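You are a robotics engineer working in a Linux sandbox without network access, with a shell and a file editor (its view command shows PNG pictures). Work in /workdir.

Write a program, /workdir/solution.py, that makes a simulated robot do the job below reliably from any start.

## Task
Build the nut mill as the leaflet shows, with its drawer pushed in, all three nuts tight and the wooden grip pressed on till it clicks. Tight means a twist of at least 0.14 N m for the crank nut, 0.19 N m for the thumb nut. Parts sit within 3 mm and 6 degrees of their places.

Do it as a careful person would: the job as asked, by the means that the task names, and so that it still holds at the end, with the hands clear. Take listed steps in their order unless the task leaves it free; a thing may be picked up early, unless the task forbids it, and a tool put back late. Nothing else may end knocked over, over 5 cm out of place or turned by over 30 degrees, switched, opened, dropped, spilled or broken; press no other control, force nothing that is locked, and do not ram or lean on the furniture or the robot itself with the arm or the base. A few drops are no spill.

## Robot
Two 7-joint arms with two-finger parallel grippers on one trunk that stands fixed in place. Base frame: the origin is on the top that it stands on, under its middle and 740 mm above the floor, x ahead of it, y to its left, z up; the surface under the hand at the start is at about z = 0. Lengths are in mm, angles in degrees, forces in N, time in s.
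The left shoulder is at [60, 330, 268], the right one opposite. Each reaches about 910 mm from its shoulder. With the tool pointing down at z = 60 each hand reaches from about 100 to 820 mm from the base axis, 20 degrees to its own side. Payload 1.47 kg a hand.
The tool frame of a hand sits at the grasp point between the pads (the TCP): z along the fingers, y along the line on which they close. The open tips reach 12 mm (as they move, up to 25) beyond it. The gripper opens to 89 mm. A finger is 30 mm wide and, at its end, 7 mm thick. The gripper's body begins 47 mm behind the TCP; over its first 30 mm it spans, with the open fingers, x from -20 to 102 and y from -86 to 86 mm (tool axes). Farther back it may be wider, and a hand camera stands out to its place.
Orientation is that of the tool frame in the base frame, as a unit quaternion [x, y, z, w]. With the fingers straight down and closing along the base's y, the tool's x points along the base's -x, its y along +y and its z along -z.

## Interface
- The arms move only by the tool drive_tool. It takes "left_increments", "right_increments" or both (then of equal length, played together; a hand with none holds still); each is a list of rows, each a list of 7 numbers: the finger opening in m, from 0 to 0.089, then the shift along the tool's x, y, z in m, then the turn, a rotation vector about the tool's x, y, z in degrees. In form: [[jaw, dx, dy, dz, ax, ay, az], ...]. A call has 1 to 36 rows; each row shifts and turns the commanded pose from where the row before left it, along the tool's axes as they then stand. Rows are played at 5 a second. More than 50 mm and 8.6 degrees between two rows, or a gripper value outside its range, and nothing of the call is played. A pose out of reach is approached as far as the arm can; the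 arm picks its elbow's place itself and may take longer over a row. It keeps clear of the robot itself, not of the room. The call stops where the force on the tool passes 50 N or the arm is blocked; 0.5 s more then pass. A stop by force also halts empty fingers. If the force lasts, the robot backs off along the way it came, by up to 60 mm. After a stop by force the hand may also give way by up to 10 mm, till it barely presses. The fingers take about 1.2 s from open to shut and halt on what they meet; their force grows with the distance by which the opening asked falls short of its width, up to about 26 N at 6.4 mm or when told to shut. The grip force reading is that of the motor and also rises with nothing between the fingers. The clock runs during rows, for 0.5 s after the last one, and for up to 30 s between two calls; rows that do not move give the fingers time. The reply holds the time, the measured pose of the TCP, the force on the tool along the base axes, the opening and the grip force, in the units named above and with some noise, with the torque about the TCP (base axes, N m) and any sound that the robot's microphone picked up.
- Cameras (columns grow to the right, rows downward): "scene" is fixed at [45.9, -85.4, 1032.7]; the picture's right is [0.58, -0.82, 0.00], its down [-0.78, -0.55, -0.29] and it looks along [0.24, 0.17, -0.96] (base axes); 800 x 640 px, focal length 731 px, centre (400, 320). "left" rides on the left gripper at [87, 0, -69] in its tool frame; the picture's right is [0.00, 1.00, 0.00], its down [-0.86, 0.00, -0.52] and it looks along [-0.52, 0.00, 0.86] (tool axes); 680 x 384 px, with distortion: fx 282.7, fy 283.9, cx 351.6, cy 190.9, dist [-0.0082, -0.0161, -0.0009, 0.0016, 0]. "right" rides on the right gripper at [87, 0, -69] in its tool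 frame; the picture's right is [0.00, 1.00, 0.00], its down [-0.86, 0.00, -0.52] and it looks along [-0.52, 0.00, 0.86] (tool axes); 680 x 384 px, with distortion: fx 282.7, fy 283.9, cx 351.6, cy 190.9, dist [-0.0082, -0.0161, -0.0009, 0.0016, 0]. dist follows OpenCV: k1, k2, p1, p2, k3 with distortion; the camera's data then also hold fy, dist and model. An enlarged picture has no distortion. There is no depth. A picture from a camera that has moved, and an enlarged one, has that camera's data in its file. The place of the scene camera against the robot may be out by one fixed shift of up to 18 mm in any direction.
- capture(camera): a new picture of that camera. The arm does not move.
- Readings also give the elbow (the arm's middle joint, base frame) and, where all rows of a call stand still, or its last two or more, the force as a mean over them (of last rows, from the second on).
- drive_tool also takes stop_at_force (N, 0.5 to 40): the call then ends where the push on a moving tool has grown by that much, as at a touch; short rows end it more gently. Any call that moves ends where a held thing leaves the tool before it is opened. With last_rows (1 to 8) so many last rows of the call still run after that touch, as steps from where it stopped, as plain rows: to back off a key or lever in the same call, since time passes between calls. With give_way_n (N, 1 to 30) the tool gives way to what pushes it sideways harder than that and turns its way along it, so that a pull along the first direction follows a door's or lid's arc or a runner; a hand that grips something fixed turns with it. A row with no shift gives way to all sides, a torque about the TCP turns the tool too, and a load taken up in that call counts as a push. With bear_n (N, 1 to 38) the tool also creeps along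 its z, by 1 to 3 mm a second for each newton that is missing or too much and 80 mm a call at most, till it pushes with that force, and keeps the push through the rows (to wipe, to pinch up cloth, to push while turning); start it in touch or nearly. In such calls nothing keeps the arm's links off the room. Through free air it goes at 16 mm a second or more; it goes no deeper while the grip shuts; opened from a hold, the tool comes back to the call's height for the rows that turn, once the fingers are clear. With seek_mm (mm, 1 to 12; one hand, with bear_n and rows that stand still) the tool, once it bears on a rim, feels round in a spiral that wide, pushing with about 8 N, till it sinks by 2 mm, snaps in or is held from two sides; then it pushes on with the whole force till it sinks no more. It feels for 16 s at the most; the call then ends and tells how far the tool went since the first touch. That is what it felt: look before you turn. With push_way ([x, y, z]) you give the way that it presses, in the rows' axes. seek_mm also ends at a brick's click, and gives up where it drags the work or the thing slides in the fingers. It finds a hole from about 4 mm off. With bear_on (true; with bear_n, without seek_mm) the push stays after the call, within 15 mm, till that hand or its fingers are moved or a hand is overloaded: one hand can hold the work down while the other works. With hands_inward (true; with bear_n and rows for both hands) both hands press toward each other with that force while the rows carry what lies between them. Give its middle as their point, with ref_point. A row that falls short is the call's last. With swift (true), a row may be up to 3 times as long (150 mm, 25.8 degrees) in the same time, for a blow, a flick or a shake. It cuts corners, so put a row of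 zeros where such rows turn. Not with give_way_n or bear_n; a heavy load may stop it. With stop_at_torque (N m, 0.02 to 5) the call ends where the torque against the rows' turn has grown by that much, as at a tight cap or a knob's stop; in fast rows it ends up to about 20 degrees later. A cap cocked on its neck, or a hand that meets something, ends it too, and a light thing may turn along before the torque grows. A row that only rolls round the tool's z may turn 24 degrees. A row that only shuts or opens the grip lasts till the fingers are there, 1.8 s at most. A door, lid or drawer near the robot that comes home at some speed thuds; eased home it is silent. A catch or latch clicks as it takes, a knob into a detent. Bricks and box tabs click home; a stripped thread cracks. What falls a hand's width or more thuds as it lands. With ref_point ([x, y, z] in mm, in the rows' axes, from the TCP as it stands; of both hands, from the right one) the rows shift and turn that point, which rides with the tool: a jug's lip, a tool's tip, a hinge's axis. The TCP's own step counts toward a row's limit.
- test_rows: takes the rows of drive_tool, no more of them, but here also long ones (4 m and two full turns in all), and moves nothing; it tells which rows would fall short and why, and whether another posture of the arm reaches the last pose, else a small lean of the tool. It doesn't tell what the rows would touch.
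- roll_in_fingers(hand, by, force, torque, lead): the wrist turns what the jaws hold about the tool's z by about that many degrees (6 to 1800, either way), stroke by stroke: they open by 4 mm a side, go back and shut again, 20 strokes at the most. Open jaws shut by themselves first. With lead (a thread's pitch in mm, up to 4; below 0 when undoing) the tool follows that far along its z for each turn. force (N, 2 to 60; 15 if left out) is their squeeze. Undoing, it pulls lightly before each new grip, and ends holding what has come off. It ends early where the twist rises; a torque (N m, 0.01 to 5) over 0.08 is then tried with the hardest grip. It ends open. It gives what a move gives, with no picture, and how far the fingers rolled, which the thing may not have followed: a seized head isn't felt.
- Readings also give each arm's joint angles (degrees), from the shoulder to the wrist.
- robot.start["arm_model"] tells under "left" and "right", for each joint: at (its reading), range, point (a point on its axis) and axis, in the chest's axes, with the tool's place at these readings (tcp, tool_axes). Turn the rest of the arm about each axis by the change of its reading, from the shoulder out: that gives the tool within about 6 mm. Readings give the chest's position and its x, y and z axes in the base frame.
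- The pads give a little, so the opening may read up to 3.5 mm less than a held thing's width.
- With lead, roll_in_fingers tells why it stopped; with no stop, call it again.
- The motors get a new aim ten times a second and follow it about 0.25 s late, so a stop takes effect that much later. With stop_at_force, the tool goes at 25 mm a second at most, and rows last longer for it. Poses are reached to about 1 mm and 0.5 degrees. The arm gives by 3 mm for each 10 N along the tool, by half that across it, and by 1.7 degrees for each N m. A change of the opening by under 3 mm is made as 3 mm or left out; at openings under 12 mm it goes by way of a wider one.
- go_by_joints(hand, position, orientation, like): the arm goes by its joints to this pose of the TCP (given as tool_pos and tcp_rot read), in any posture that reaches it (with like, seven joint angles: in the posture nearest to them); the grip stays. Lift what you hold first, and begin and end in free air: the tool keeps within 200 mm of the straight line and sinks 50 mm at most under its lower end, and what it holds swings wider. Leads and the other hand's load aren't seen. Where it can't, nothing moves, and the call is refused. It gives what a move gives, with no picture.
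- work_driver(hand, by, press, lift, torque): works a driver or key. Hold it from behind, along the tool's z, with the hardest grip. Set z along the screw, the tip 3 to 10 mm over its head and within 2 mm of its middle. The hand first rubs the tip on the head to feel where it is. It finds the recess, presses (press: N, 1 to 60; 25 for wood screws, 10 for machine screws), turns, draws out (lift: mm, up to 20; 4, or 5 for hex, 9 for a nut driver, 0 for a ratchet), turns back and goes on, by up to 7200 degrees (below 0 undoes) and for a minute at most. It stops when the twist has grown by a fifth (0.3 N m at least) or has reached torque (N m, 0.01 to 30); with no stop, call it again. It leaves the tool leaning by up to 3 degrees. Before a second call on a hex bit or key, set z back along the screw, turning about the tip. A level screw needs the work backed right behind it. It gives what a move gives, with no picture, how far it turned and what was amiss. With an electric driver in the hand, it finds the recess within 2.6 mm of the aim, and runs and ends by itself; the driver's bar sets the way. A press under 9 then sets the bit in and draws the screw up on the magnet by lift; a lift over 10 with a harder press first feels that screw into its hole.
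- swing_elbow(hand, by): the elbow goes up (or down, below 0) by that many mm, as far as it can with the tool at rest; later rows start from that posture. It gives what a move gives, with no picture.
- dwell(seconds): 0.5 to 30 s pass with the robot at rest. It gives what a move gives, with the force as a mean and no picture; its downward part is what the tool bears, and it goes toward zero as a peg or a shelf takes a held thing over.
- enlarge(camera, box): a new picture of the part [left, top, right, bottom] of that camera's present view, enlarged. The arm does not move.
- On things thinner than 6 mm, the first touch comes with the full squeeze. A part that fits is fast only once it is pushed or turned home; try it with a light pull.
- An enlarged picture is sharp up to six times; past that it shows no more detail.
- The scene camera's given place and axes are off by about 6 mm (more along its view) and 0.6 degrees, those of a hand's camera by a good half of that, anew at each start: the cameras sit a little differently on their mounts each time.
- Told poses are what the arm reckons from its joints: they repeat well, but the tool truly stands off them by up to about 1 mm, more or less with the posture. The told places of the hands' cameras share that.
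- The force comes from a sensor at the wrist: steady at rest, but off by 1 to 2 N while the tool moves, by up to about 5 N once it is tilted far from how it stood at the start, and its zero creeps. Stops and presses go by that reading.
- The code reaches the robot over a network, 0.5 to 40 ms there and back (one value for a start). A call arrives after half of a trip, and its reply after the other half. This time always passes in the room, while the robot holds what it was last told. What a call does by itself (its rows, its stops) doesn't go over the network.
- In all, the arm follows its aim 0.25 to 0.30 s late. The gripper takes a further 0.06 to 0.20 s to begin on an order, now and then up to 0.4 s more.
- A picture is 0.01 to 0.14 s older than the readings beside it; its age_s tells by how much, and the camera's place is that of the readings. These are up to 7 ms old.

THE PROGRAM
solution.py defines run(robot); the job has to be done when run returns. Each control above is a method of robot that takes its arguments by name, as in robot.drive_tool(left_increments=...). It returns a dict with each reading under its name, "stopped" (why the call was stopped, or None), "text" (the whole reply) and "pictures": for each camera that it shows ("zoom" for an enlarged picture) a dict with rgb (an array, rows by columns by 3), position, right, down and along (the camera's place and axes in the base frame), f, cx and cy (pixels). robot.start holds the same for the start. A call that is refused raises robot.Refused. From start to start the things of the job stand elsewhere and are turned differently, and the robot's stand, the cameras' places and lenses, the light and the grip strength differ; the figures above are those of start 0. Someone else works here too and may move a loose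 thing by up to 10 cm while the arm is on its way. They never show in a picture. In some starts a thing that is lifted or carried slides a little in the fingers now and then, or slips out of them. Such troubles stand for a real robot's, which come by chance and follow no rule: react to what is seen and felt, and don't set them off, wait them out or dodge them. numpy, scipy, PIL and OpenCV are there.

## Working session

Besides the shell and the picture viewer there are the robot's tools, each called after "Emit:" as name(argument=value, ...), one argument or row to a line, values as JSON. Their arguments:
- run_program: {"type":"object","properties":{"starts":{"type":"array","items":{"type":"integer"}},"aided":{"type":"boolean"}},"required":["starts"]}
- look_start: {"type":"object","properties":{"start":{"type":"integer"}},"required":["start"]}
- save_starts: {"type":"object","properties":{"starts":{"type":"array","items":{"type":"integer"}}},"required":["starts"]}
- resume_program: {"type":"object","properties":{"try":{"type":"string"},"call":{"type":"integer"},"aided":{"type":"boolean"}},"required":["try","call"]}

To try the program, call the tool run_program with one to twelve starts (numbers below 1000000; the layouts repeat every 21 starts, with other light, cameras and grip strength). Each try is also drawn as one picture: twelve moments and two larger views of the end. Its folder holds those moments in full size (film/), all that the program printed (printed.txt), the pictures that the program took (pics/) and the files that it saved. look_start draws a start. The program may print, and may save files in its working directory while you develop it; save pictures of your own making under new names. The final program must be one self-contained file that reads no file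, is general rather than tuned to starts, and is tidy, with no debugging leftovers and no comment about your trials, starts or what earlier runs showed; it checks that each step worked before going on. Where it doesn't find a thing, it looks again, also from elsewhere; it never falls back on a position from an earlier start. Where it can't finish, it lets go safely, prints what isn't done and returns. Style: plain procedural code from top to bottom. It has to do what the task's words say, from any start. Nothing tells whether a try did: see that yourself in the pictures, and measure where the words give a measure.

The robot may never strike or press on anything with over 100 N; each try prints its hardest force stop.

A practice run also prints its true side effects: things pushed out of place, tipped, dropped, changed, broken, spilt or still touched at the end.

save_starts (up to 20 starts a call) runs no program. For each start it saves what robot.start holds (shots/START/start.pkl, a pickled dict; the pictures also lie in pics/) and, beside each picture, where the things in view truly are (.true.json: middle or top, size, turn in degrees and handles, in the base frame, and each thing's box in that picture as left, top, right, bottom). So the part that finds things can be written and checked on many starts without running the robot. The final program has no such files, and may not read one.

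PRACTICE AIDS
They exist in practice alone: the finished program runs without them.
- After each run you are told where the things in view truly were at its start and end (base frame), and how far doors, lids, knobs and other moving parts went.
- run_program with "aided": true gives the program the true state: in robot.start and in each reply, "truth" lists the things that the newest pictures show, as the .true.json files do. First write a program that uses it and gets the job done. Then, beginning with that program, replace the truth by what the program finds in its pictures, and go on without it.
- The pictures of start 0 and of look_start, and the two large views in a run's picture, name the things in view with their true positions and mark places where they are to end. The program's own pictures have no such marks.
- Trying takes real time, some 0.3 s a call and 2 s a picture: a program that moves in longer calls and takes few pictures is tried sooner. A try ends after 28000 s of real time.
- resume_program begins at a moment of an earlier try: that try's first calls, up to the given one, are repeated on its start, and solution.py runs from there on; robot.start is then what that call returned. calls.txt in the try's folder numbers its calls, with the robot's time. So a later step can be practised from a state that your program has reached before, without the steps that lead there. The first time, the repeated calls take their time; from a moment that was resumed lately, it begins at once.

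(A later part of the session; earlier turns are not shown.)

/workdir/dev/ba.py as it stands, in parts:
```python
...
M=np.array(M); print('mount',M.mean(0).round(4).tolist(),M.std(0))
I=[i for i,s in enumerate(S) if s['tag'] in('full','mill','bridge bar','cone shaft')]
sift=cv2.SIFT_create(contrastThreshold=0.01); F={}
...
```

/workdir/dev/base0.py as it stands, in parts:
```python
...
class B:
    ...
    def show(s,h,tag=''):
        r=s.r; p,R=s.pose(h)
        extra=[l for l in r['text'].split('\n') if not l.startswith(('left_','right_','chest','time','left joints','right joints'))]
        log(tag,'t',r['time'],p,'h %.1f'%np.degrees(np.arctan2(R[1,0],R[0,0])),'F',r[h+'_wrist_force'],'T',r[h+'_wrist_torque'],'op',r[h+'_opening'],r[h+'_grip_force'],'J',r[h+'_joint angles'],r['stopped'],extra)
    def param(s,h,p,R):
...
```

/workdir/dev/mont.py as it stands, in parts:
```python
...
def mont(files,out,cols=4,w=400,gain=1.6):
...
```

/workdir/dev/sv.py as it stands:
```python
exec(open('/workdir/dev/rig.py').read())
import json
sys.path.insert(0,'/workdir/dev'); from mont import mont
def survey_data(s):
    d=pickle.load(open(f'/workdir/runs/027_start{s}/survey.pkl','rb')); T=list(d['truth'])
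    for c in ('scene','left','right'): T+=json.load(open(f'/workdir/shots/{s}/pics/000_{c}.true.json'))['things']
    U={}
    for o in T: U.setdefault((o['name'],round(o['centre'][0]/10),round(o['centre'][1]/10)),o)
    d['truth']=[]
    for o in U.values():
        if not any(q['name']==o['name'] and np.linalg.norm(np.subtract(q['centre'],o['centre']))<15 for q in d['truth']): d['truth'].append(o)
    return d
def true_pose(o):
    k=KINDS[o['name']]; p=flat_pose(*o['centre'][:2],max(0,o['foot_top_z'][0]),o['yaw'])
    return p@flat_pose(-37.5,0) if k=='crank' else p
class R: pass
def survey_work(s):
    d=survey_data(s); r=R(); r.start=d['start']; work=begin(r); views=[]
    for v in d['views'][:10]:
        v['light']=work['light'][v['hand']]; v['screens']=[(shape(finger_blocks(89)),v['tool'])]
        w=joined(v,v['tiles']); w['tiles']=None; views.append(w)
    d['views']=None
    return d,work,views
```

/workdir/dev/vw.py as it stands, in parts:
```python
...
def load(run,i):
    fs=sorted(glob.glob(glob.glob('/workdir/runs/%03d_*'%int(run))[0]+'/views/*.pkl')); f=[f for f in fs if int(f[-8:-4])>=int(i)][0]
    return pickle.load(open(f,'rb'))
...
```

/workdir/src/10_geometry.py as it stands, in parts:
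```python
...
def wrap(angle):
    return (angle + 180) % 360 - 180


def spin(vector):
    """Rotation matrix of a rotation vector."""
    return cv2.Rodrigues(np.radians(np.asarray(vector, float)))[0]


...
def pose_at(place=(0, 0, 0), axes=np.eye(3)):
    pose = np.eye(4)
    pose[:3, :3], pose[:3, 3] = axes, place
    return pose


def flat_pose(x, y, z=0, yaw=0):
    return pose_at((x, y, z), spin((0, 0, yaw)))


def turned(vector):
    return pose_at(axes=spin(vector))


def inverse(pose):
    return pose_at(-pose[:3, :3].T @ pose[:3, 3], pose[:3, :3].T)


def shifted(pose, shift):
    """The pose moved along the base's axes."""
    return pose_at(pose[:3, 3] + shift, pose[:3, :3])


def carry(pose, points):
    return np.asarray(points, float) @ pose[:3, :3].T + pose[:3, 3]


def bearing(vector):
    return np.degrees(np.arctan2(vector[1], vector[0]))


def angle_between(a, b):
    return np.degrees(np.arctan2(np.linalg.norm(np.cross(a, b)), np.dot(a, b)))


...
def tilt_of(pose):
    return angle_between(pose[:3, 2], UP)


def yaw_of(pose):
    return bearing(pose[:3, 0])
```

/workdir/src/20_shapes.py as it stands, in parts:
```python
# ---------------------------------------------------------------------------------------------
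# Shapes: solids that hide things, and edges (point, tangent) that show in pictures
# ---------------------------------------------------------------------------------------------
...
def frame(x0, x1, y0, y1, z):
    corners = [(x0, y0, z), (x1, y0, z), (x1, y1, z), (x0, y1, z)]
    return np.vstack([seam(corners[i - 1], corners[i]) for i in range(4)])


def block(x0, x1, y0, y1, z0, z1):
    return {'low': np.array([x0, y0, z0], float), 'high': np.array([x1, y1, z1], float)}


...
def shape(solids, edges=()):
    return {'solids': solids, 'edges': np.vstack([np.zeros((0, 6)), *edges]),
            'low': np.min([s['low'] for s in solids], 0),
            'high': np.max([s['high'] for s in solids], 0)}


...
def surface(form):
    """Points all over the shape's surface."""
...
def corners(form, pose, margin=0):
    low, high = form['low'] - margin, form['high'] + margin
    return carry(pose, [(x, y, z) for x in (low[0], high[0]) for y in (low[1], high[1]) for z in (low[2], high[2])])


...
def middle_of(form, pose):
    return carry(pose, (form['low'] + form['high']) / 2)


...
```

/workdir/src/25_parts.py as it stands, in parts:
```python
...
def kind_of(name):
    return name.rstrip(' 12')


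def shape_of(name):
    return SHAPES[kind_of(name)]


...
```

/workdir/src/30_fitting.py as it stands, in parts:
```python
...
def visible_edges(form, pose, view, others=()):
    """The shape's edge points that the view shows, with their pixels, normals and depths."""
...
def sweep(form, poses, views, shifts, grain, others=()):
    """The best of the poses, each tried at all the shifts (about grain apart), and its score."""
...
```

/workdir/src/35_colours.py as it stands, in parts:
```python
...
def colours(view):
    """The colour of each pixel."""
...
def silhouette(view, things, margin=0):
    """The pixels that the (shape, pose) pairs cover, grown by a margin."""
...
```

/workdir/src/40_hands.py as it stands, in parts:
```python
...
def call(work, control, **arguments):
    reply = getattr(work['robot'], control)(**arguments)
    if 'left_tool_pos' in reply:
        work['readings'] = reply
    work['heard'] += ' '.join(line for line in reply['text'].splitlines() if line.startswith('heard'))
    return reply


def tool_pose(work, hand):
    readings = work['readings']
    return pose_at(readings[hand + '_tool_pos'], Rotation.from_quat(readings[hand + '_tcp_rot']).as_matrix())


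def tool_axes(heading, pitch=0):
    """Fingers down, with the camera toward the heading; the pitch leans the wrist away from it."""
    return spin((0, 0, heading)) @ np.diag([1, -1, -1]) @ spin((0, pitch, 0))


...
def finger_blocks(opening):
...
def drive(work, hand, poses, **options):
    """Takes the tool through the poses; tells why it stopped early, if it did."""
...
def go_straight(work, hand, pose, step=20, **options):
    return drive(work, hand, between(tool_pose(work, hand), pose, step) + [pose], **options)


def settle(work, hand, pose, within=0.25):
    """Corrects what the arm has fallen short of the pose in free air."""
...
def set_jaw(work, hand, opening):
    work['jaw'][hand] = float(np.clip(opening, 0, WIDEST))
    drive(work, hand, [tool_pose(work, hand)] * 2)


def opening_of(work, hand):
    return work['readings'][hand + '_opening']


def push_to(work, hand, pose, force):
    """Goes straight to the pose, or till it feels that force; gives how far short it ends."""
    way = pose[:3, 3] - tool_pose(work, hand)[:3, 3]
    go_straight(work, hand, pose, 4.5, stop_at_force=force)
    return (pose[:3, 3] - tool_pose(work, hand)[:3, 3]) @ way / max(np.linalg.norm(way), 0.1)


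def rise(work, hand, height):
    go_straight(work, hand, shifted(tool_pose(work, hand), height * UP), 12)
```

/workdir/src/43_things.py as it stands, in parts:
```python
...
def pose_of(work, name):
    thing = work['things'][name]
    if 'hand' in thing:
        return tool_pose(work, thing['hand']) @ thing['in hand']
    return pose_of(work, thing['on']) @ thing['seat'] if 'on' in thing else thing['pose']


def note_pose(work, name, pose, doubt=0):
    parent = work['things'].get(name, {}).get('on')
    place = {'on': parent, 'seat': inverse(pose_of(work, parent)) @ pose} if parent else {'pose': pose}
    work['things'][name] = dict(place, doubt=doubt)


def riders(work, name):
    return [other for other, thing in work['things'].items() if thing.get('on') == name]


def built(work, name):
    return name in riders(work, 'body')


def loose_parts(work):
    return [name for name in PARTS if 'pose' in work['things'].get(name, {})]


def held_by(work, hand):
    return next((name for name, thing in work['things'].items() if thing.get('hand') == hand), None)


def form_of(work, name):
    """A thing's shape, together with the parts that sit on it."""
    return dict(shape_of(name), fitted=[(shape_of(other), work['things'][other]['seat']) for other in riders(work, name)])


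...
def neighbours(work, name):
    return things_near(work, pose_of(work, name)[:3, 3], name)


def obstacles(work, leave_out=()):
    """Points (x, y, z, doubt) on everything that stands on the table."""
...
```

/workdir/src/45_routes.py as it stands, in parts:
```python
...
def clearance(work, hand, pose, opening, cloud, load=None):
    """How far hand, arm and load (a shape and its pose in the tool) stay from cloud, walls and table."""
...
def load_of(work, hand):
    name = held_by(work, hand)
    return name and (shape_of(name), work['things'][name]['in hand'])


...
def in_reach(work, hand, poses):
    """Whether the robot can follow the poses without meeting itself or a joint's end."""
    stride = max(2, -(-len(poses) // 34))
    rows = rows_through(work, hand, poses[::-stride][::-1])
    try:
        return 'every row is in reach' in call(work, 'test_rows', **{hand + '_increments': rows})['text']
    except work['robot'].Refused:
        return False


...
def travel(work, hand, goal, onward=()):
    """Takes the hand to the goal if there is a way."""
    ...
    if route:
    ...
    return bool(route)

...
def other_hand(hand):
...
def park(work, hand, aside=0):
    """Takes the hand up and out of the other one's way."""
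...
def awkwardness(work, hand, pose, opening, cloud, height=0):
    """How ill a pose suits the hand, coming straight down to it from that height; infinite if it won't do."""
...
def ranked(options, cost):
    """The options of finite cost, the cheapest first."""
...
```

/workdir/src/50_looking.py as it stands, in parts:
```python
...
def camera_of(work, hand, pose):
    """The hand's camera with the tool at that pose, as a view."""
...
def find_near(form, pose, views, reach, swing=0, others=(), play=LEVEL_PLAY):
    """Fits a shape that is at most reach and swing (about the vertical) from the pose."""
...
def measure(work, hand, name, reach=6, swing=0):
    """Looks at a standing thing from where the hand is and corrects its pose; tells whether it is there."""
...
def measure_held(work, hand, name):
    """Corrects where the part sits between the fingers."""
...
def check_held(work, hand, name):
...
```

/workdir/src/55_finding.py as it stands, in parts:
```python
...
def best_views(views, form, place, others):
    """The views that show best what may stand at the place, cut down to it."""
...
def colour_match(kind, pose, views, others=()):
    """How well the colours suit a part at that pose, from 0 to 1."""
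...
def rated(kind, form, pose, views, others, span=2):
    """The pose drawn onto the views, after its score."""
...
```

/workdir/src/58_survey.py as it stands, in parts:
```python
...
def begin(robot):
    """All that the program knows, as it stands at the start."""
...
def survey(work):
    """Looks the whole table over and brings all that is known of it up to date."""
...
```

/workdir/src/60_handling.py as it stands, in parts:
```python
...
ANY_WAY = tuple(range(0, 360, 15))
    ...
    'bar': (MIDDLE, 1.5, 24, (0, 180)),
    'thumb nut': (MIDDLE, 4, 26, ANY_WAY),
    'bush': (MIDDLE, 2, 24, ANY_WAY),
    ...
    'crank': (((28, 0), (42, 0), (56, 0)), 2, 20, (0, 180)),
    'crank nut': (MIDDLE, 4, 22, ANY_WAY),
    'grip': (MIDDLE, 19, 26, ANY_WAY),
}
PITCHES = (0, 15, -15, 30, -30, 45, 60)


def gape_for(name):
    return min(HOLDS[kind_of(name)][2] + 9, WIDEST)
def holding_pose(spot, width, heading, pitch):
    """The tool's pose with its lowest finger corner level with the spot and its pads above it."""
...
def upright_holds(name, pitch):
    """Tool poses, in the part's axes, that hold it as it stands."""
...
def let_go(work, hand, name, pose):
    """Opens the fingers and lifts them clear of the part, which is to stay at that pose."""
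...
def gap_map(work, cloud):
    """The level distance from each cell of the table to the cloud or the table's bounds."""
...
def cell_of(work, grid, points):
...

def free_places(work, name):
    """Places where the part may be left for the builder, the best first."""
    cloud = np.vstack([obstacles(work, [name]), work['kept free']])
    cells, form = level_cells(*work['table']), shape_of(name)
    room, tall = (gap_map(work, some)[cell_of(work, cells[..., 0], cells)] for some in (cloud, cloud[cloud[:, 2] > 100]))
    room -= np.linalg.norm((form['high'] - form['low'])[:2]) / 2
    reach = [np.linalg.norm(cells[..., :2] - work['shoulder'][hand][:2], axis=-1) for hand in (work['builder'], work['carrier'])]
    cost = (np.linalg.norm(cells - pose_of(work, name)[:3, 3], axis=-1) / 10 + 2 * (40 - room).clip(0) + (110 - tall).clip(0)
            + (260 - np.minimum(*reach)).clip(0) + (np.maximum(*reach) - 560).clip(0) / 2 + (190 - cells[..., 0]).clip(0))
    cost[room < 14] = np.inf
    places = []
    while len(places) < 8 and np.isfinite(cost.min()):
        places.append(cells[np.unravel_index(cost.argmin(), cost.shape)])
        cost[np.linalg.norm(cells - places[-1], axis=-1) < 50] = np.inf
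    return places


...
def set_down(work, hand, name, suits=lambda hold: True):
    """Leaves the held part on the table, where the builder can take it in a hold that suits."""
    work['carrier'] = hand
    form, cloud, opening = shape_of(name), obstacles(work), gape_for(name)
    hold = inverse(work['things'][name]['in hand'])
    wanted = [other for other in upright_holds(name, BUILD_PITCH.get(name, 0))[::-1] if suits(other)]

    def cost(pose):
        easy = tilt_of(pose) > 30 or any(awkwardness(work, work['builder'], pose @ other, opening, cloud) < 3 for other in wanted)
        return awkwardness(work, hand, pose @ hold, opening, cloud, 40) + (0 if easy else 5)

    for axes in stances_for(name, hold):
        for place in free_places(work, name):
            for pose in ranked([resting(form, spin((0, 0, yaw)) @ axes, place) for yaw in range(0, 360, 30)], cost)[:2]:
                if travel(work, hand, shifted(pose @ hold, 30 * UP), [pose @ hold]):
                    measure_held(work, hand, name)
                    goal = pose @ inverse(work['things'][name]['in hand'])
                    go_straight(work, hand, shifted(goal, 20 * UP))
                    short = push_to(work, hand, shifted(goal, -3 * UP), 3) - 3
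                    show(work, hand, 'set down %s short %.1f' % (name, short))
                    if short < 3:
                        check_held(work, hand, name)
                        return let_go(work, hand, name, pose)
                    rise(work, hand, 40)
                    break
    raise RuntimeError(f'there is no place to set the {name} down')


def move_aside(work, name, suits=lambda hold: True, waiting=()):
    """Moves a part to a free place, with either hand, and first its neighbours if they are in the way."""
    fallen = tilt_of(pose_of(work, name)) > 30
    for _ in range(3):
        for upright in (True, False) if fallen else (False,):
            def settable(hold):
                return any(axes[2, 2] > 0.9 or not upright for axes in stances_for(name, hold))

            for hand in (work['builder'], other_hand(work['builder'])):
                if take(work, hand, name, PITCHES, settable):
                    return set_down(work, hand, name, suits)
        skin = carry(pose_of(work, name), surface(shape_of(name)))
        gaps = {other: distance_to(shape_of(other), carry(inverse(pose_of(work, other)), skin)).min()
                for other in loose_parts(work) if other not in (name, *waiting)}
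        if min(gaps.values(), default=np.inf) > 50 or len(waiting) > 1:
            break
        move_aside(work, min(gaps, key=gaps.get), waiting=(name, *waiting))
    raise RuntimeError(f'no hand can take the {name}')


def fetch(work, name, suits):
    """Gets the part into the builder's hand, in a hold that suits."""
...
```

```bash
cd /workdir; python - <<'E'
s=open('src/60_handling.py').read()
s=s.replace("PITCHES = (0, 15, -15, 30, -30, 45, 60)\n","PITCHES = (0, 15, -15, 30, -30, 45, 60)\n# The hopper is held aslant, so that the shaft passes beside the palm.\nBUILD_PITCH = {'hopper': 35}\n")
s=s.replace("def free_places(work, name):","def free_places(work, hand, name):").replace("for hand in (work['builder'], work['carrier'])]","for arm in (work['builder'], hand)]").replace("work['shoulder'][hand][:2], axis=-1) for arm","work['shoulder'][arm][:2], axis=-1) for arm")
s=s.replace("    work['carrier'] = hand\n","").replace("free_places(work, name):","free_places(work, hand, name):").replace("if fallen else (False,)","if fallen else (True,)")
open('src/60_handling.py','w').write(s)
E
cat > src/70_siting.py <<'E'
# ---------------------------------------------------------------------------------------------
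# Giving the mill room: it is dragged by its posts till every step can be done on it
# ---------------------------------------------------------------------------------------------

PLINTH = block(-80, 80, -65, 65, 0, 6)
RUNWAY = block(-47, 47, -178, -65, 0, 6)
DRAWER_WAY = (flat_pose(0, -114, 12.5), flat_pose(0, -66, 12.5))
TRAIL = 120


def drag_outcome(side, vector):
    """How the mill moves, in its own axes, when a post is dragged: it trails like a cart."""
    post, back, poses = np.array([side * POST_X, 0.0, 0]), np.array([-side, 0.0, 0]), []
    for _ in range(10):
        trailing, post = post + TRAIL * back, post + vector / 10
        back = (trailing - post) / np.linalg.norm(trailing - post)
        poses.append(flat_pose(*(post + POST_X * back)[:2], 0, bearing(-side * back)))
    return poses[4::5]


DRAGS = [(side, vector, drag_outcome(side, vector)) for side in (-1, 1) for angle in (0, 45, -45, 100, -100)
         for vector in [spin((0, 0, angle)) @ (side * 45, 0, 0)]]


def border_of(area):
    return frame(area['low'][0], area['high'][0], area['low'][1], area['high'][1], 0)[::4, :3]


def pushing_poses(y):
    """Tool poses, in the mill's axes, with the edge of the shut fingers toward the drawer's knob."""
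    return [holding_pose((0, y, 21), 0, heading, 0) for heading in (90, 270)]


def fork_poses(work, crank):
    """Poses in which the helper's fingers stand on both sides of the crank's pin."""
    pin, poses = carry(crank, (CRANK_THROW, 0, 0)), []
    out = bearing(pin - work['shoulder'][other_hand(work['builder'])])
    for heading in sorted(yaw_of(crank) + 180 + np.arange(-45, 46, 15), key=lambda heading: abs(wrap(heading - out))):
        if abs(wrap(heading - out)) < 50:
            poses.append(pose_at((*pin[:2], 193), tool_axes(heading, 80)) @ pose_at((0, 0, -13)))
    return poses


def forkable(work, crank, cloud):
    helper = other_hand(work['builder'])
    return any(all(clearance(work, helper, pose @ pose_at((0, 0, back)), 26, cloud) > 5 for back in (0, -45))
               for pose in fork_poses(work, crank))


def drawer_hold_suits(work, mill, hold, cloud):
    return all(np.isfinite(awkwardness(work, work['builder'], mill @ pose @ hold, gape_for('drawer'), cloud, 50))
               for pose in DRAWER_WAY)


def hands_can_work(work, mill, cloud):
    """Whether the hands have the room and the reach for the drawer and the nuts with the mill at that pose."""
    hand = work['builder']
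    nuts = [mill @ holding_pose((x, 0, 138), 26, heading, 0) for x in (-POST_X, POST_X) for heading in range(0, 360, 45)]
    return (any(drawer_hold_suits(work, mill, hold, cloud) for hold in upright_holds('drawer', 0))
            and any(np.isfinite(awkwardness(work, hand, mill @ pose, 0, cloud, 50)) for pose in pushing_poses(-140))
            and all(clearance(work, hand, pose, 35, cloud) > 4 for pose in nuts)
            and any(forkable(work, mill @ turned((0, 0, yaw)), cloud) for yaw in range(0, 360, 45)))


def plan_drags(work):
    """The fewest drags that give the mill room, as a list of indices into DRAGS."""
    loose = loose_parts(work)
    cloud = obstacles(work, ['body', *loose])
    low, middle, high = (gap_map(work, cloud[cloud[:, 2] >= z]) for z in (0, 125, 210))
    centres = np.array([middle_of(shape_of(name), pose_of(work, name)) for name in loose])
    sizes = np.array([np.linalg.norm((shape_of(name)['high'] - shape_of(name)['low'])[:2]) / 2.4 for name in loose])
    posts = np.array([(-POST_X, 0, 0), (POST_X, 0, 0)])

    def spots(mills, points):
        return np.einsum('nij,kj->nki', mills[:, :3, :3], points) + mills[:, None, :3, 3]

    def gap(grid, mills, points):
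        return grid[cell_of(work, grid, spots(mills, points))].min(1)

    def reach(mills, hand, points):
        return np.linalg.norm((spots(mills, points) - work['shoulder'][hand])[..., :2], axis=-1)

    def swept(mills, area):
        local = np.einsum('nji,nkj->nki', mills[:, :2, :2], centres[:, :2] - mills[:, None, :2, 3])
        beyond = np.maximum(area['low'][:2] - local, local - area['high'][:2])
        return np.linalg.norm(beyond.clip(0), axis=-1) < sizes + 15

    def roomy(mills, spare):
        near = reach(mills, work['builder'], posts)
        return ((gap(low, mills, border_of(RUNWAY)) > 4 + spare) & (gap(high, mills, posts) > 116 + spare)
                & (near.min(1) > 255 + spare) & (near.max(1) < 610 - spare)
                & (reach(mills, other_hand(work['builder']), posts).mean(1) < 940 - spare))

    mills, plans, cleared = pose_of(work, 'body')[None], [[]], np.zeros((1, len(loose)), bool)
    best, least, seen = None, np.inf, set()
    while len(mills) and len(plans[0]) < min(least, 12):
        costs = len(plans[0]) + 1.5 * (cleared | swept(mills, RUNWAY)).sum(1) * bool(plans[0])
        costs[~roomy(mills, 14 if plans[0] else 0)] = np.inf
        for i in np.argsort(costs)[:12]:
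            if costs[i] < least and hands_can_work(work, mills[i], cloud):
                best, least = plans[i], costs[i]
        onward, room = [], np.minimum(gap(low, mills, border_of(PLINTH)) - 1, 16)
        for number, (side, _, (half, whole)) in enumerate(DRAGS):
            post, ends = posts[[(side + 1) // 2]], mills @ whole
            able = (gap(low, mills @ half, border_of(PLINTH)) >= room) & (gap(low, ends, border_of(PLINTH)) >= room)
            for at in (mills, ends):
                able &= (gap(middle, at, post) > 55) & (np.abs(reach(at, work['builder'], post)[:, 0] - 440) < 240)
            more = cleared | swept(mills @ half, PLINTH) | swept(ends, PLINTH)
            onward += [(more[i].sum(), ends[i], plans[i] + [number], more[i]) for i in np.flatnonzero(able)]
        fresh = []
        for _, mill, plan, more in sorted(onward, key=lambda option: option[0]):
            key = (round(mill[0, 3] / 18), round(mill[1, 3] / 18), round(yaw_of(mill) / 12))
            if key not in seen:
                seen.add(key)
                fresh.append((mill, plan, more))
        mills, plans, cleared = np.array([f[0] for f in fresh]), [f[1] for f in fresh], np.array([f[2] for f in fresh])
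    if best is None:
        raise RuntimeError('there is no place to work on the mill')
    return best


def drag(work, side, vector, outcome):
    hand, mill = work['builder'], pose_of(work, 'body')
    cloud, others, way = obstacles(work), obstacles(work, ['body']), mill[:3, :3] @ vector
    holds = [holding_pose((side * POST_X, 0, 80), 8, bearing(vector) + heading, 0) for heading in ANY_WAY]

    def cost(hold):
        return (awkwardness(work, hand, mill @ hold, 22, cloud, 80) + awkwardness(work, hand, shifted(mill @ hold, way), 22, others, 80)
                + 3 * abs(hold[:3, 0] @ vector) / np.linalg.norm(vector))

    work['jaw'][hand] = 22
    for hold in ranked(holds, cost)[:5]:
        if travel(work, hand, shifted(mill @ hold, 85 * UP), [mill @ hold, shifted(mill @ hold, way)]):
            break
    else:
        raise RuntimeError('the post cannot be reached')
    if not measure(work, hand, 'body', 6, 5):
        raise RuntimeError('the mill is not where it was')
    mill = pose_of(work, 'body')
    settle(work, hand, shifted(mill @ hold, 70 * UP), 0.5)
    if push_to(work, hand, mill @ hold, 6) > 3:
        raise RuntimeError('something is in the way of the fingers at the post')
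    set_jaw(work, hand, 0)
    short = push_to(work, hand, shifted(mill @ hold, way), 24)
    show(work, hand, 'dragged %.1f' % short)
    set_jaw(work, hand, 22)
    rise(work, hand, 100)
    note_pose(work, 'body', mill @ outcome, 5)
    if not measure(work, hand, 'body', 18, 15) or short > 15:
        raise RuntimeError('the mill did not follow')


def in_the_way(work, area, margin):
    """The loose parts within the margin of some points of the table."""
    gaps = gap_map(work, area)
    return [name for name in loose_parts(work)
            if gaps[cell_of(work, gaps, carry(pose_of(work, name), surface(shape_of(name))))].min() < margin]


def site_mill(work):
    """Drags the mill to where it has room, and clears the drawer's way into it."""
    for _ in range(40):
        plan, mills = plan_drags(work), [pose_of(work, 'body')]
        for number in plan:
            mills += [mills[-1] @ pose for pose in DRAGS[number][2]]
        area = np.vstack([carry(mill, surface(shape([PLINTH]))) for mill in mills[1:]] + [carry(mills[-1], surface(shape([RUNWAY])))])
        work['kept free'] = np.c_[area, np.zeros(len(area))]
        blockers = [name for name in in_the_way(work, area, 14 if plan else 6) if plan or name != 'drawer']
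        log('   plan', plan, 'to', P(mills[-1]), 'blockers', blockers)
        if blockers:
            move_aside(work, blockers[0])
        elif plan:
            side, vector, (_, outcome) = DRAGS[plan[0]]
            park(work, other_hand(work['builder']))
            drag(work, side, vector, outcome)
        else:
            return
    raise RuntimeError('the mill does not get to where it has room')
E
cat > src/80_steps.py <<'E'
# ---------------------------------------------------------------------------------------------
# The steps of the leaflet
# ---------------------------------------------------------------------------------------------

# For each part that goes on from above: where its foot ends in the mill's axes, the height of
# what it has to pass over, and what it is aimed at.
SEATS = {
    'ring': ((0, 0, 63.9), 70, 'body'),
    'shaft': ((0, 0, 57), 88, 'body'),
    'hopper': ((0, 0, 70), 181, 'ring'),
    'spacer 1': ((-POST_X, 0, 64), 146, 'post'),
    'spacer 2': ((POST_X, 0, 64), 146, 'post'),
    'bar': ((0, 0, 124), 181, 'body'),
    'thumb nut 1': ((-POST_X, 0, 134), 146, 'post'),
    'thumb nut 2': ((POST_X, 0, 134), 146, 'post'),
    'bush': ((0, 0, 134), 181, 'tip'),
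    'collar': ((0, 0, 144), 181, 'tip'),
    'crank': ((0, 0, 159.5), 181, 'tip'),
    'crank nut': ((0, 0, 170), 181, 'tip'),
    'grip': ((CRANK_THROW, 0, 169), 192, 'crank'),
}
# How far above its seat the hand lets a part go: spacers slide the last of the way, beside the
# hopper's rim, and nuts are screwed down.
LET_GO_ABOVE = {'spacer': 13, 'thumb nut': 10, 'crank nut': 7, 'grip': 1}
DRAWER_SEAT = flat_pose(0, -19.5, 10)
# The thread's pitch and the twist that a nut is tightened with.
THREADS = {'thumb nut': (1.25, 0.3), 'crank nut': (1.0, 0.23)}
CRANK_YAW = -45


def note_built(work, name, pose):
    work['things'][name] = {'on': 'body', 'seat': inverse(pose_of(work, 'body')) @ pose, 'doubt': 0}


def expect(work, hand, name, reach=5, swing=0):
    if not measure(work, hand, name, reach, swing):
        raise RuntimeError(f'the {name} is not where it was')


def insert_drawer(work):
    """Sets the drawer into the slot, as far as the fingers can go with it."""
    hand = work['builder']
    site_mill(work)
    mill, cloud = pose_of(work, 'body'), obstacles(work, ['drawer'])
    fetch(work, 'drawer', lambda hold: drawer_hold_suits(work, mill, hold, cloud))
    hold = inverse(work['things']['drawer']['in hand'])
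    if not travel(work, hand, shifted(mill @ DRAWER_WAY[0] @ hold, 75 * UP), [mill @ pose @ hold for pose in DRAWER_WAY]):
        raise RuntimeError('there is no way to carry the drawer')
    expect(work, hand, 'body', 5, 2.5)
    measure_held(work, hand, 'drawer')
    before, inside = (pose_of(work, 'body') @ pose @ inverse(work['things']['drawer']['in hand']) for pose in DRAWER_WAY)
    if push_to(work, hand, before, 4) > 2:
        raise RuntimeError('something lies before the slot')
    for aside in (0, 1.2, -1.2, 2.4, -2.4):
        shift = pose_of(work, 'body')[:3, 0] * aside
        settle(work, hand, shifted(before, shift))
        short = push_to(work, hand, shifted(inside, shift), 6)
        show(work, hand, 'drawer short %.1f' % short)
        if short < 8:
            check_held(work, hand, 'drawer')
            pose = pose_of(work, 'drawer')
            let_go(work, hand, 'drawer', pose)
            return note_built(work, 'drawer', shifted(pose, (10 - pose[2, 3]) * UP))
        go_straight(work, hand, shifted(before, shift), 8)
    raise RuntimeError('the drawer does not enter the slot')


def push_drawer(work):
    hand = work['builder']
    for force in (5, 8):
        mill, cloud = pose_of(work, 'body'), obstacles(work)
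        work['jaw'][hand] = 0
        starts = ranked(pushing_poses(-142), lambda pose: awkwardness(work, hand, mill @ pose, 0, cloud, 50))
        start = next((pose for pose in starts if travel(work, hand, shifted(mill @ pose, 45 * UP), [mill @ pose])), None)
        if start is None or push_to(work, hand, mill @ start, 4) > 3:
            raise RuntimeError('the fingers do not get before the drawer')
        push_to(work, hand, mill @ shifted(start, (0, 56, 0)), force)
        show(work, hand, 'pushed ' + P(inverse(mill) @ tool_pose(work, hand)))
        go_straight(work, hand, mill @ shifted(start, (0, 30, 0)), 8)
        work['things']['drawer']['seat'] = DRAWER_SEAT
        rise(work, hand, 100)
        set_jaw(work, hand, 60)
        expect(work, hand, 'body', 5, 2.5)
        expect(work, hand, 'drawer', 8)
        log('   drawer at', P(work['things']['drawer']['seat']))
        if abs(work['things']['drawer']['seat'][1, 3] - DRAWER_SEAT[1, 3]) < 2:
            work['kept free'] = np.zeros((0, 4))
            return
    raise RuntimeError('the drawer does not go all the way in')


def seats_for(work, name):
    """The poses in which the part may sit, as far as is known now."""
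    place, _, guide = SEATS[name]
    base = pose_of(work, {'ring': 'ring', 'tip': 'shaft', 'crank': 'crank'}.get(guide, 'body'))
    base = flat_pose(*base[:2, 3], 0, yaw_of(base))
    yaws = {'bar': (0, 180), 'crank': (0, 90, 180, 270)}.get(name, ANY_WAY)
    seats = [base @ flat_pose(*place, yaw) for yaw in yaws]
    cloud = obstacles(work, PARTS)
    return [seat for seat in seats if name != 'crank' or forkable(work, seat, cloud)]


def guide_of(work, name):
    """The shape and the pose of what the part is aimed at, and the things that may hide it."""
    place, _, guide = SEATS[name]
    owner = {'tip': 'shaft', 'post': 'body'}.get(guide, guide)
    if guide == 'body':
        return form_of(work, 'body'), pose_of(work, 'body'), neighbours(work, 'body')
    others = [(shape_of(other), pose_of(work, other)) for other in (*riders(work, 'body'), name) if other != owner]
    return SHAPES[guide], pose_of(work, owner) @ flat_pose(place[0] * (guide == 'post'), 0), others


def peek_poses(work, hand, name, over):
    """Poses near the given one from which the hand's camera sees the guide past the held part, the best first."""
    form, pose, others = guide_of(work, name)
    fingers, in_hand = shape(finger_blocks(opening_of(work, hand))), work['things'][name]['in hand']
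    others, cloud = [thing for thing in others if thing[0] is not shape_of(name)], obstacles(work)

    def cost(tool):
        view = dict(camera_of(work, hand, tool), screens=[(fingers, tool), (shape_of(name), tool @ in_hand)])
        shown = len(visible_edges(form, pose, view, others)[0]) + 1
        free = clearance(work, hand, tool, opening_of(work, hand), cloud, load_of(work, hand)) > 5
        return np.linalg.norm(tool[:3, 3] - over[:3, 3]) / 130 - np.log(shown) if free else np.inf

    return ranked([shifted(over, up * UP + aside * over[:3, 1]) for up in (12, 25, 45) for aside in (0, 30, -30)], cost)


def aim(work, hand, name):
    """Measures where the part has to go; gives how far that is from where it was expected."""
    guide = SEATS[name][2]
    owner = {'tip': 'shaft', 'post': 'body'}.get(guide, guide)
    form, rough, others = guide_of(work, name)
    if guide in ('body', 'crank'):
        expect(work, hand, guide, 4, 2.5 if guide == 'body' else 10)
    else:
        views = [look(work, hand, corners(form, rough, 9))]
        swing = 20 if name == 'crank' else 0
        pose, match = find_near(form, rough, views, 4, swing, others, LEVEL_PLAY * (1, 1, 1, 1, 1, swing / 10))
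        log('   aim', guide, P(pose), 'moved', (pose - rough)[:3, 3], '%.1f' % wrap(yaw_of(pose) - yaw_of(rough)), '%.2f' % match)
        if match < 0.2:
            raise RuntimeError(f'the {owner} is not where it was')
        note_pose(work, owner, pose @ inverse(rough) @ pose_of(work, owner))


def carry_over(work, hand, name, height):
    """Brings the held part above its seat and measures both; gives the seat."""
    hold, cloud = inverse(work['things'][name]['in hand']), obstacles(work)
    low, high = LET_GO_ABOVE.get(kind_of(name), 0) * UP, height * UP
    for seat in ranked(seats_for(work, name), lambda seat: awkwardness(work, hand, shifted(seat @ hold, low), gape_for(name), cloud, height))[:6]:
        over = shifted(seat @ hold, high)
        if any(travel(work, hand, pose, [over, shifted(seat @ hold, low)]) for pose in peek_poses(work, hand, name, over)[:1]):
            measure_held(work, hand, name)
            aim(work, hand, name)
            return min(seats_for(work, name), key=lambda other: abs(wrap(yaw_of(other) - yaw_of(seat))))
    raise RuntimeError(f'there is no way to carry the {name}')


def put_on(work, name):
    """Fetches a part and lowers it onto its seat, still holding it; gives the seat."""
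    hand, ((_, _, z), top, _) = work['builder'], SEATS[name]
    low, height = LET_GO_ABOVE.get(kind_of(name), 0), top + 4 - z
    cloud, seats = obstacles(work, [name]), seats_for(work, name)

    def suits(hold):
        return any(np.isfinite(awkwardness(work, hand, shifted(seat @ hold, low * UP), gape_for(name), cloud, height)) for seat in seats)

    fetch(work, name, suits)
    seat = carry_over(work, hand, name, height)
    nudges = [(0, 0, 0), (1, 0, 12), (-1, 0, -12), (0, 1, 24), (0, -1, -24), (0, 0, 36), (0, 0, -36), (0, 0, 45)]
    for x, y, yaw in nudges:
        goal = seat @ flat_pose(0.9 * x, 0.9 * y, low, yaw * (name == 'crank')) @ inverse(work['things'][name]['in hand'])
        settle(work, hand, shifted(goal, (height - low) * UP))
        short = push_to(work, hand, shifted(goal, -2 * UP * (kind_of(name) != 'spacer')), 4 if 'nut' in name else 7) - 2
        show(work, hand, 'down %s short %.1f' % (name, short))
        check_held(work, hand, name)
        if short < 2:
            return seat @ turned((0, 0, yaw * (name == 'crank')))
        look(work, hand, corners(shape_of(name), pose_of(work, name), 15))
        rise(work, hand, 3)
        height = tool_pose(work, hand)[2, 3] - goal[2, 3] + low
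        measure_held(work, hand, name)
    raise RuntimeError(f'the {name} does not go down onto its seat')


def check_seated(work, hand, name):
    """Makes sure by sight that the part is down on its seat."""
    form, rough, others = shape_of(name), pose_of(work, name), neighbours(work, name)
    views = [look(work, hand, corners(form, rough, 12))]
    pose = sweep(form, [rough], views, np.outer(np.arange(-3, 14, 0.5), UP), 0.7, others)[0]
    pose, match = fit(form, pose, views, np.array([0.3, 0.3, 1, 0, 0, 0]) + (name == 'crank') * np.array([0, 0, 0, 4, 4, 4]), others=others)
    log('   seated', name, (pose - rough)[:3, 3], 'tilt %.1f' % tilt_of(pose), '%.2f' % match)
    return pose if match > 0.15 else None


def fit_part(work, name):
    hand = work['builder']
    if not built(work, name):
        seat = put_on(work, name)
        let_go(work, hand, name, seat)
        note_built(work, name, seat)
    check_seated(work, hand, name)


def hold_crank(work):
    """Sets the helper's fingers on both sides of the crank's pin, so that the shaft cannot turn."""
    helper, cloud = other_hand(work['builder']), obstacles(work)
    work['jaw'][helper] = 26
    for pose in fork_poses(work, pose_of(work, 'crank')):
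        if clearance(work, helper, pose, 26, cloud) > 0 and travel(work, helper, pose @ pose_at((0, 0, -45)), [pose]):
            short = push_to(work, helper, pose, 4)
            show(work, helper, 'fork short %.1f' % short)
            if short < 6:
                return
            go_straight(work, helper, pose @ pose_at((0, 0, -45)))
    raise RuntimeError('the crank cannot be held')


def release_crank(work):
    helper = other_hand(work['builder'])
    go_straight(work, helper, tool_pose(work, helper) @ pose_at((0, 0, -50)))
    park(work, helper)


def screw_down(work, name):
    """Turns the nut under the builder's fingers till it is tight."""
    hand, (pitch, torque) = work['builder'], THREADS[kind_of(name)]
    for _ in range(6):
        reply = call(work, 'roll_in_fingers', hand=hand, by=720, lead=pitch, torque=torque)
        work['jaw'][hand] = min(WIDEST, opening_of(work, hand))
        show(work, hand, 'rolled')
        pose = check_seated(work, hand, name)
        if pose is None:
            del work['things'][name]
            raise RuntimeError(f'the {name} has come off')
        if 'rose to the torque' in reply['text']:
            if pose[2, 3] < SEATS[name][0][2] + 2:
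                return
            raise RuntimeError(f'the {name} is stuck on its way down')
    raise RuntimeError(f'the {name} does not get tight')


def fit_nut(work, name):
    hand = work['builder']
    if not built(work, name):
        seat = put_on(work, name)
        note_built(work, name, seat)
    else:
        seat, cloud = pose_of(work, name), obstacles(work, [name])
        work['jaw'][hand] = gape_for(name)
        poses = ranked([seat @ hold for hold in upright_holds(name, 0)], lambda pose: awkwardness(work, hand, pose, gape_for(name), cloud, 45))
        if not any(travel(work, hand, shifted(pose, 45 * UP), [pose]) for pose in poses[:3]):
            raise RuntimeError(f'there is no way to the {name}')
        push_to(work, hand, shifted(tool_pose(work, hand), -41 * UP), 4)
    if name == 'crank nut':
        hold_crank(work)
    try:
        screw_down(work, name)
    finally:
        set_jaw(work, hand, gape_for(name))
        rise(work, hand, 45)
        if name == 'crank nut':
            release_crank(work)
    if name == 'crank nut':
        expect(work, hand, 'crank', 2, 20)


def over_grip(work, hand, opening, z):
    """Brings the finger tips above the grip; gives the pose that has them at height z."""
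    work['jaw'][hand] = opening
    cloud, spot = obstacles(work, ['grip']), (*pose_of(work, 'grip')[:2, 3], z)
    poses = [holding_pose(spot, opening, heading, 0) for heading in ANY_WAY]
    for pose in ranked(poses, lambda pose: awkwardness(work, hand, pose, opening, cloud, 40))[:4]:
        if travel(work, hand, shifted(pose, (228 - z) * UP), [pose]):
            return pose
    raise RuntimeError('there is no way to the grip')


def press_grip(work):
    """Presses on the grip's head till it clicks."""
    hand = work['builder']
    for force in (22, 35):
        work['heard'] = ''
        pose = over_grip(work, hand, 0, 194)
        short = push_to(work, hand, pose, force)
        show(work, hand, 'pressed %.1f' % short)
        rise(work, hand, 30)
        if 'snap' in work['heard']:
            return
    raise RuntimeError('the grip does not click')


def turn_crank(work):
    """Turns the crank by its grip to where the leaflet shows it."""
    hand, mill, crank = work['builder'], pose_of(work, 'body'), pose_of(work, 'crank')
    turn = wrap(yaw_of(mill) + CRANK_YAW - yaw_of(crank))
    spots = [carry(flat_pose(*crank[:2, 3], 0, yaw_of(crank) + angle), (CRANK_THROW, 0, 188))
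             for angle in np.linspace(0, turn, int(abs(turn) / 5) + 2)]
    cloud = obstacles(work, ['grip', 'crank'])
    arcs = [[holding_pose(spot, 26, heading, 0) for spot in spots] for heading in ANY_WAY]
    work['jaw'][hand] = gape_for('grip')
    for arc in ranked(arcs, lambda arc: max(awkwardness(work, hand, pose, gape_for('grip'), cloud) for pose in arc[::3] + arc[-1:]))[:4]:
        if travel(work, hand, shifted(arc[0], 45 * UP), arc):
            if push_to(work, hand, arc[0], 4) > 3:
                raise RuntimeError('something is in the way of the fingers at the grip')
            set_jaw(work, hand, 0)
            stopped = drive(work, hand, arc[1:] + arc[-1:], stop_at_force=12)
            show(work, hand, 'turned %.0f %s' % (turn, stopped))
            set_jaw(work, hand, gape_for('grip'))
            rise(work, hand, 45)
            for name in ('shaft', 'crank', 'grip'):
                note_pose(work, name, crank @ turned((0, 0, turn)) @ inverse(crank) @ pose_of(work, name))
            return
    raise RuntimeError('there is no way to turn the crank')


STEPS = [('setting the drawer in', insert_drawer), ('pushing the drawer home', push_drawer)]
STEPS += [(f'fitting the {name}', partial(fit_nut if 'nut' in name else fit_part, name=name)) for name in SEATS]
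STEPS += [('pressing the grip on', press_grip), ('turning the crank to its place', turn_crank)]


def make_safe(work):
    """Lifts the hands clear, and leaves what they hold on the table."""
    for hand in HANDS:
        height = 245 - tool_pose(work, hand)[2, 3] + 100 * bool(held_by(work, hand))
        if height > 0:
            push_to(work, hand, shifted(tool_pose(work, hand), height * UP), 15)
    for hand in HANDS:
        name = held_by(work, hand)
        if name:
            measure_held(work, hand, name)
            set_down(work, hand, name)


def attempt(work, step, *arguments):
    """Does a step and tells whether it worked."""
    try:
        step(work, *arguments)
        return True
    except (RuntimeError, work['robot'].Refused) as mishap:
        print(f'At {work["readings"]["time"]:.0f} s: {mishap}.')
        log('MISHAP', mishap)
        return False


def run(robot):
    work, done = begin(robot), 0
    for _ in range(8):
        if attempt(work, survey):
            while done < len(STEPS) and log('STEP', STEPS[done][0], work['calls']) is None and attempt(work, STEPS[done][1]):
                done += 1
                checkpoint(work, 'step%d' % done)
        attempt(work, make_safe)
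        if done == len(STEPS):
            break
    for hand in HANDS:
        attempt(work, park, hand)
    print('Not done: ' + ', '.join(what for what, _ in STEPS[done:]) if done < len(STEPS) else 'The nut mill is built.')
E
cat > src/00_head.py <<'E'
"""Builds the nut mill."""

from functools import partial

import cv2
import numpy as np
from scipy.spatial.transform import Rotation


E
cat > dev/rig.py <<'E'
"""Dev rig: loads src/*.py into one namespace, logs calls, keeps views, checkpoints."""
import os
for _v in ('OMP_NUM_THREADS','OPENBLAS_NUM_THREADS'): os.environ[_v]='1'
import glob, pickle, time, sys, traceback
for _f in sorted(glob.glob('/workdir/src/[0-9]*.py')): exec(compile(open(_f).read(), _f, 'exec'))
cv2.setNumThreads(1)
np.set_printoptions(precision=1, suppress=True, linewidth=200)
LOG = None
def log(*a):
    global LOG
    if LOG is None: LOG = open('log.txt', 'a', buffering=1)
    print(*a, file=LOG)
_call, _look, _look_wide, _attempt = call, look, look_wide, attempt
def call(work, control, **k):
    r = _call(work, control, **k); work['calls'] = work.get('calls', 0) + 1
    if r.get('truth'): work.setdefault('truth', {}).update({(o['name'], round(o['centre'][0]/20), round(o['centre'][1]/20)): o for o in r['truth']})
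    if control == 'test_rows' and 'every row' not in r['text']: log('   test_rows:', r['text'][:200].replace('\n', ' '))
    for l in r['text'].split('\n'):
        if control not in ('test_rows', 'enlarge', 'capture') and not l.startswith(('left_', 'right_', 'chest', 'time', 'stops so far', 'left joints', 'right joints')) and l.strip() and 'changed by as much' not in l: log('   #%d %s:' % (work['calls'], control), l[:230])
    return r
def keep(work, v, tag=''):
    v['id'] = work['calls']; os.makedirs('views', exist_ok=True)
    jpg = cv2.imencode('.jpg', v['rgb'], [cv2.IMWRITE_JPEG_QUALITY, 96, cv2.IMWRITE_JPEG_SAMPLING_FACTOR, cv2.IMWRITE_JPEG_SAMPLING_FACTOR_444])[1]
    pickle.dump(dict(view=dict(v, rgb=jpg), things=work['things'], lens=work['lens'], readings={k: x for k, x in work['readings'].items() if k.endswith(('pos', 'rot', 'opening'))}), open('views/%04d%s.pkl' % (work['calls'], tag), 'wb'))
    return v
def load_view(f):
    d = pickle.load(open(f, 'rb')); d['view']['rgb'] = cv2.imdecode(d['view']['rgb'], 1); return d
def look(work, hand, points): return keep(work, _look(work, hand, points))
def look_wide(work, hand): return keep(work, _look_wide(work, hand), 'w')
def attempt(work, step, *a):
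    try: return _attempt(work, step, *a)
    except BaseException:
        log(traceback.format_exc()); checkpoint(work, 'crash'); raise
def show(work, hand, tag=''):
    r = work['readings']; p = tool_pose(work, hand)
    log('#%d' % work.get('calls', 0), tag, 't%.0f' % r['time'], p[:3, 3], 'h%.0f' % bearing(p[:3, 0]), 'F', r[hand + '_wrist_force'], 'op', r[hand + '_opening'], 'cpu%.0f' % time.process_time())
def P(p): return '%s y%.1f t%.1f' % (p[:3, 3], bearing(p[:3, 0]), angle_between(p[:3, 2], (0, 0, 1)))
def checkpoint(work, tag):
    os.makedirs('state', exist_ok=True)
    d = {k: v for k, v in work.items() if k != 'robot'}; d['readings'] = {k: v for k, v in work['readings'].items() if k != 'pictures'}
    pics = {h: dict(p, rgb=p['rgb'].shape) for h, p in work['robot'].start['pictures'].items()}
    pickle.dump((d, pics), open('state/%s.pkl' % tag, 'wb'))
    log('CHECKPOINT', tag, 'call', work.get('calls', 0))
class _R:
    class Refused(Exception): pass
def restore(robot, run, tag):
    work, pics = pickle.load(open('/workdir/runs/%s/state/%s.pkl' % (run, tag), 'rb'))
    pics = {h: dict(p, rgb=np.zeros(p['rgb'], 'u1')) for h, p in pics.items()}
    if robot is None:
        robot = _R(); robot.start = work['readings']; robot.test_rows = lambda **k: {'text': 'every row is in reach'}
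    robot.start['pictures'] = pics
    return dict(work, robot=robot, readings=robot.start)
def draw(v, items, s=1.5, gain=1.5, others=()):
    im = cv2.resize(np.clip(v['rgb'][:, :, ::-1] * float(gain), 0, 255).astype('u1'), None, fx=s, fy=s, interpolation=cv2.INTER_CUBIC)
    for i, (form, pose) in enumerate(items):
        for p in visible_edges(form, pose, v, [*others, *items[:i], *items[i + 1:]])[1]:
            cv2.circle(im, tuple(np.round(((p + .5) * s - .5) * 16).astype(int)), 16, [(0, 0, 255), (0, 255, 0), (255, 0, 255)][i % 3], -1, cv2.LINE_AA, 4)
    return im
KINDS = {'mill body': 'body', 'meal drawer': 'drawer', 'burr ring': 'ring', 'cone shaft': 'shaft', 'brass hopper': 'hopper', 'bridge bar': 'bar', 'nylon bush': 'bush', 'knurled collar': 'collar', 'crank arm': 'crank', 'long spacer': 'spacer', 'wooden grip': 'grip', 'crank nut': 'crank nut', 'thumb nut': 'thumb nut', 'parts board': 'board'}
E
cat > dev/t3.py <<'E'
# offline: survey from saved views -> plan
exec(open('/workdir/dev/sv.py').read())
for s in map(int,sys.argv[1:]):
    log=lambda *a: None
    t0=time.time(); d,work,views=survey_work(s); T=work['things']; work['calls']=0
    tour=lambda w: views; fly_round=lambda w,h: []
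    def find_front(w,h):
        y=[o for o in d['truth'] if o['name']=='mill body'][0]['yaw']
        if abs(wrap(y-yaw_of(pose_of(w,'body'))))>90: note_pose(w,'body',pose_of(w,'body')@turned((0,0,180)))
    survey(work); os.makedirs('/workdir/runs/off%d'%s,exist_ok=True); os.chdir('/workdir/runs/off%d'%s); checkpoint(work,'survey')
    t1=time.time()
    try: plan=plan_drags(work)
    except RuntimeError as e: plan=[]; print(e)
    m=pose_of(work,'body')
    for n in plan: m=m@DRAGS[n][2][1]
    print(s,'%.0f %.0f'%(t1-t0,time.time()-t1),[n for n in PARTS if n not in T],P(pose_of(work,'body')),plan,P(m))
E
sed -i 's#/workdir/runs/off%d#/workdir/data/off%d#g' dev/t3.py
python dev/t3.py 0 1 2 4 > /tmp/o1 2>&1 & python dev/t3.py 5 6 7 8 9 >/tmp/o2 2>&1; wait; cat /tmp/o1 /tmp/o2
```

```text
0 34 0 [] [384.1  38.2   0. ] y3.8 t0.0 [2, 0] [305.2  61.9  -0. ] y-9.3 t0.0
1 26 0 ['bar'] [399.4  69.1   0. ] y-89.8 t0.0 [] [399.4  69.1   0. ] y-89.8 t0.0
2 25 0 ['bar'] [390.5 448.   -0. ] y-77.9 t0.0 [4] [414.  449.1  -0. ] y-99.2 t0.0
4 23 0 ['bar'] [453.5 488.7   0. ] y96.9 t0.0 [4, 8, 4, 2] [356.6 465.3   0. ] y62.5 t0.0
5 33 1 [] [444.6 492.7   0. ] y100.2 t0.0 [6, 3, 8, 8] [420.3 493.1   0. ] y177.3 t0.0
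6 25 0 ['bar'] [402.1 348.2  -0. ] y-92.2 t0.0 [2, 2] [448.9 408.   -0. ] y-118.3 t0.0
7 26 0 [] [228.6 472.   -0. ] y-157.8 t0.0 [0, 9, 9] [268.5 535.2  -0. ] y159.5 t0.0
8 31 0 ['bar'] [346.9  58.8   0. ] y-20.0 t0.0 [] [346.9  58.8   0. ] y-20.0 t0.0
9 24 0 ['thumb nut 2'] [444.7 173.    0. ] y-83.9 t0.0 [] [444.7 173.    0. ] y-83.9 t0.0
```

```bash
cd /workdir; cat > /tmp/a.py <<'E'
exec(open('/workdir/dev/sv.py').read())
log=print; ims=[]
for s in (0,1,2,4,6,8):
    d,w0,views=survey_work(s); work=restore(None,'../data/off%d'%s,'survey')
    for v in views: v['pose']=v['stand']@work['lens'][v['hand']]
    work['things']['bar']=dict(on='board',seat=ON_BOARD['bar'],doubt=2)
    form,pose,others=SHAPES['bar'],pose_of(work,'bar'),neighbours(work,'bar')
    vs=best_views(views,form,middle_of(form,pose),others); sc,p=rated('bar',form,pose,vs,others)
    print(s,len(vs),sc,colour_match('bar',p,vs,others),(inverse(pose)@p)[:3,3],[np.bincount(colours(v)[silhouette(v,[(form,p)],-1)],minlength=7) for v in vs[:2]])
    im=draw(vs[0],[(form,p)],1,1.3); ims.append(im)
    cloud=obstacles(work,['body',*loose_parts(work)]); m=pose_of(work,'body'); low,high=gap_map(work,cloud),gap_map(work,cloud[cloud[:,2]>210])
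    print('   runway',low[cell_of(work,low,carry(m,border_of(RUNWAY)))].min(),'posts',high[cell_of(work,high,carry(m,[(58,0,0),(-58,0,0)]))],hands_can_work(work,m,cloud))
mont(ims,'/workdir/dev/m.png',3,330,1)
E
python /tmp/a.py
```

```text
0 4 0.6551783845911056 1.0 [ 0.   0.1 -0. ] [array([   0,   22, 9131,    0,  282,    1,  159]), array([   0,   14, 7100,    0,  259,    1,  178])]
   runway 0.0 posts [190. 305.] True
1 4 0.0 0.0 [-0.  0. -0.] [array([   0,    1, 6153,    0,  386,   30,  227]), array([  17, 1958, 3435,    0,  359,    3,  238])]
   runway 55.984497 posts [230. 230.] True
2 4 0.0 0.0 [-0.1 -0.   0. ] [array([   0,  174, 8525,    0,  286,    1,   70]), array([   0,  631, 6805,    0,  264,    0,  225])]
   runway 101.875984 posts [225. 255.] False
4 4 0.0 0.0 [ 0.1 -0.   0. ] [array([   0,   10, 8696,    0,  161,    8,  388]), array([   0,    0, 5698,    0,   69,   11,  178])]
   runway 0.0 posts [181. 171.] False
6 4 0.0 0.0 [ 0.1  0.1 -0. ] [array([   0,   24, 6301,    0,  307,    0,   65]), array([   0,   32, 6488,    0,  234,    4,   59])]
   runway 0.0 posts [236. 225.] False
8 4 0.0 0.0 [ 1.3  0.2 -0. ] [array([   0,   46, 5929,    0,  479,    2,  371]), array([   0,   63, 5173,    0,  212,    0,  121])]
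   runway 14.0 posts [235. 277.] True
```

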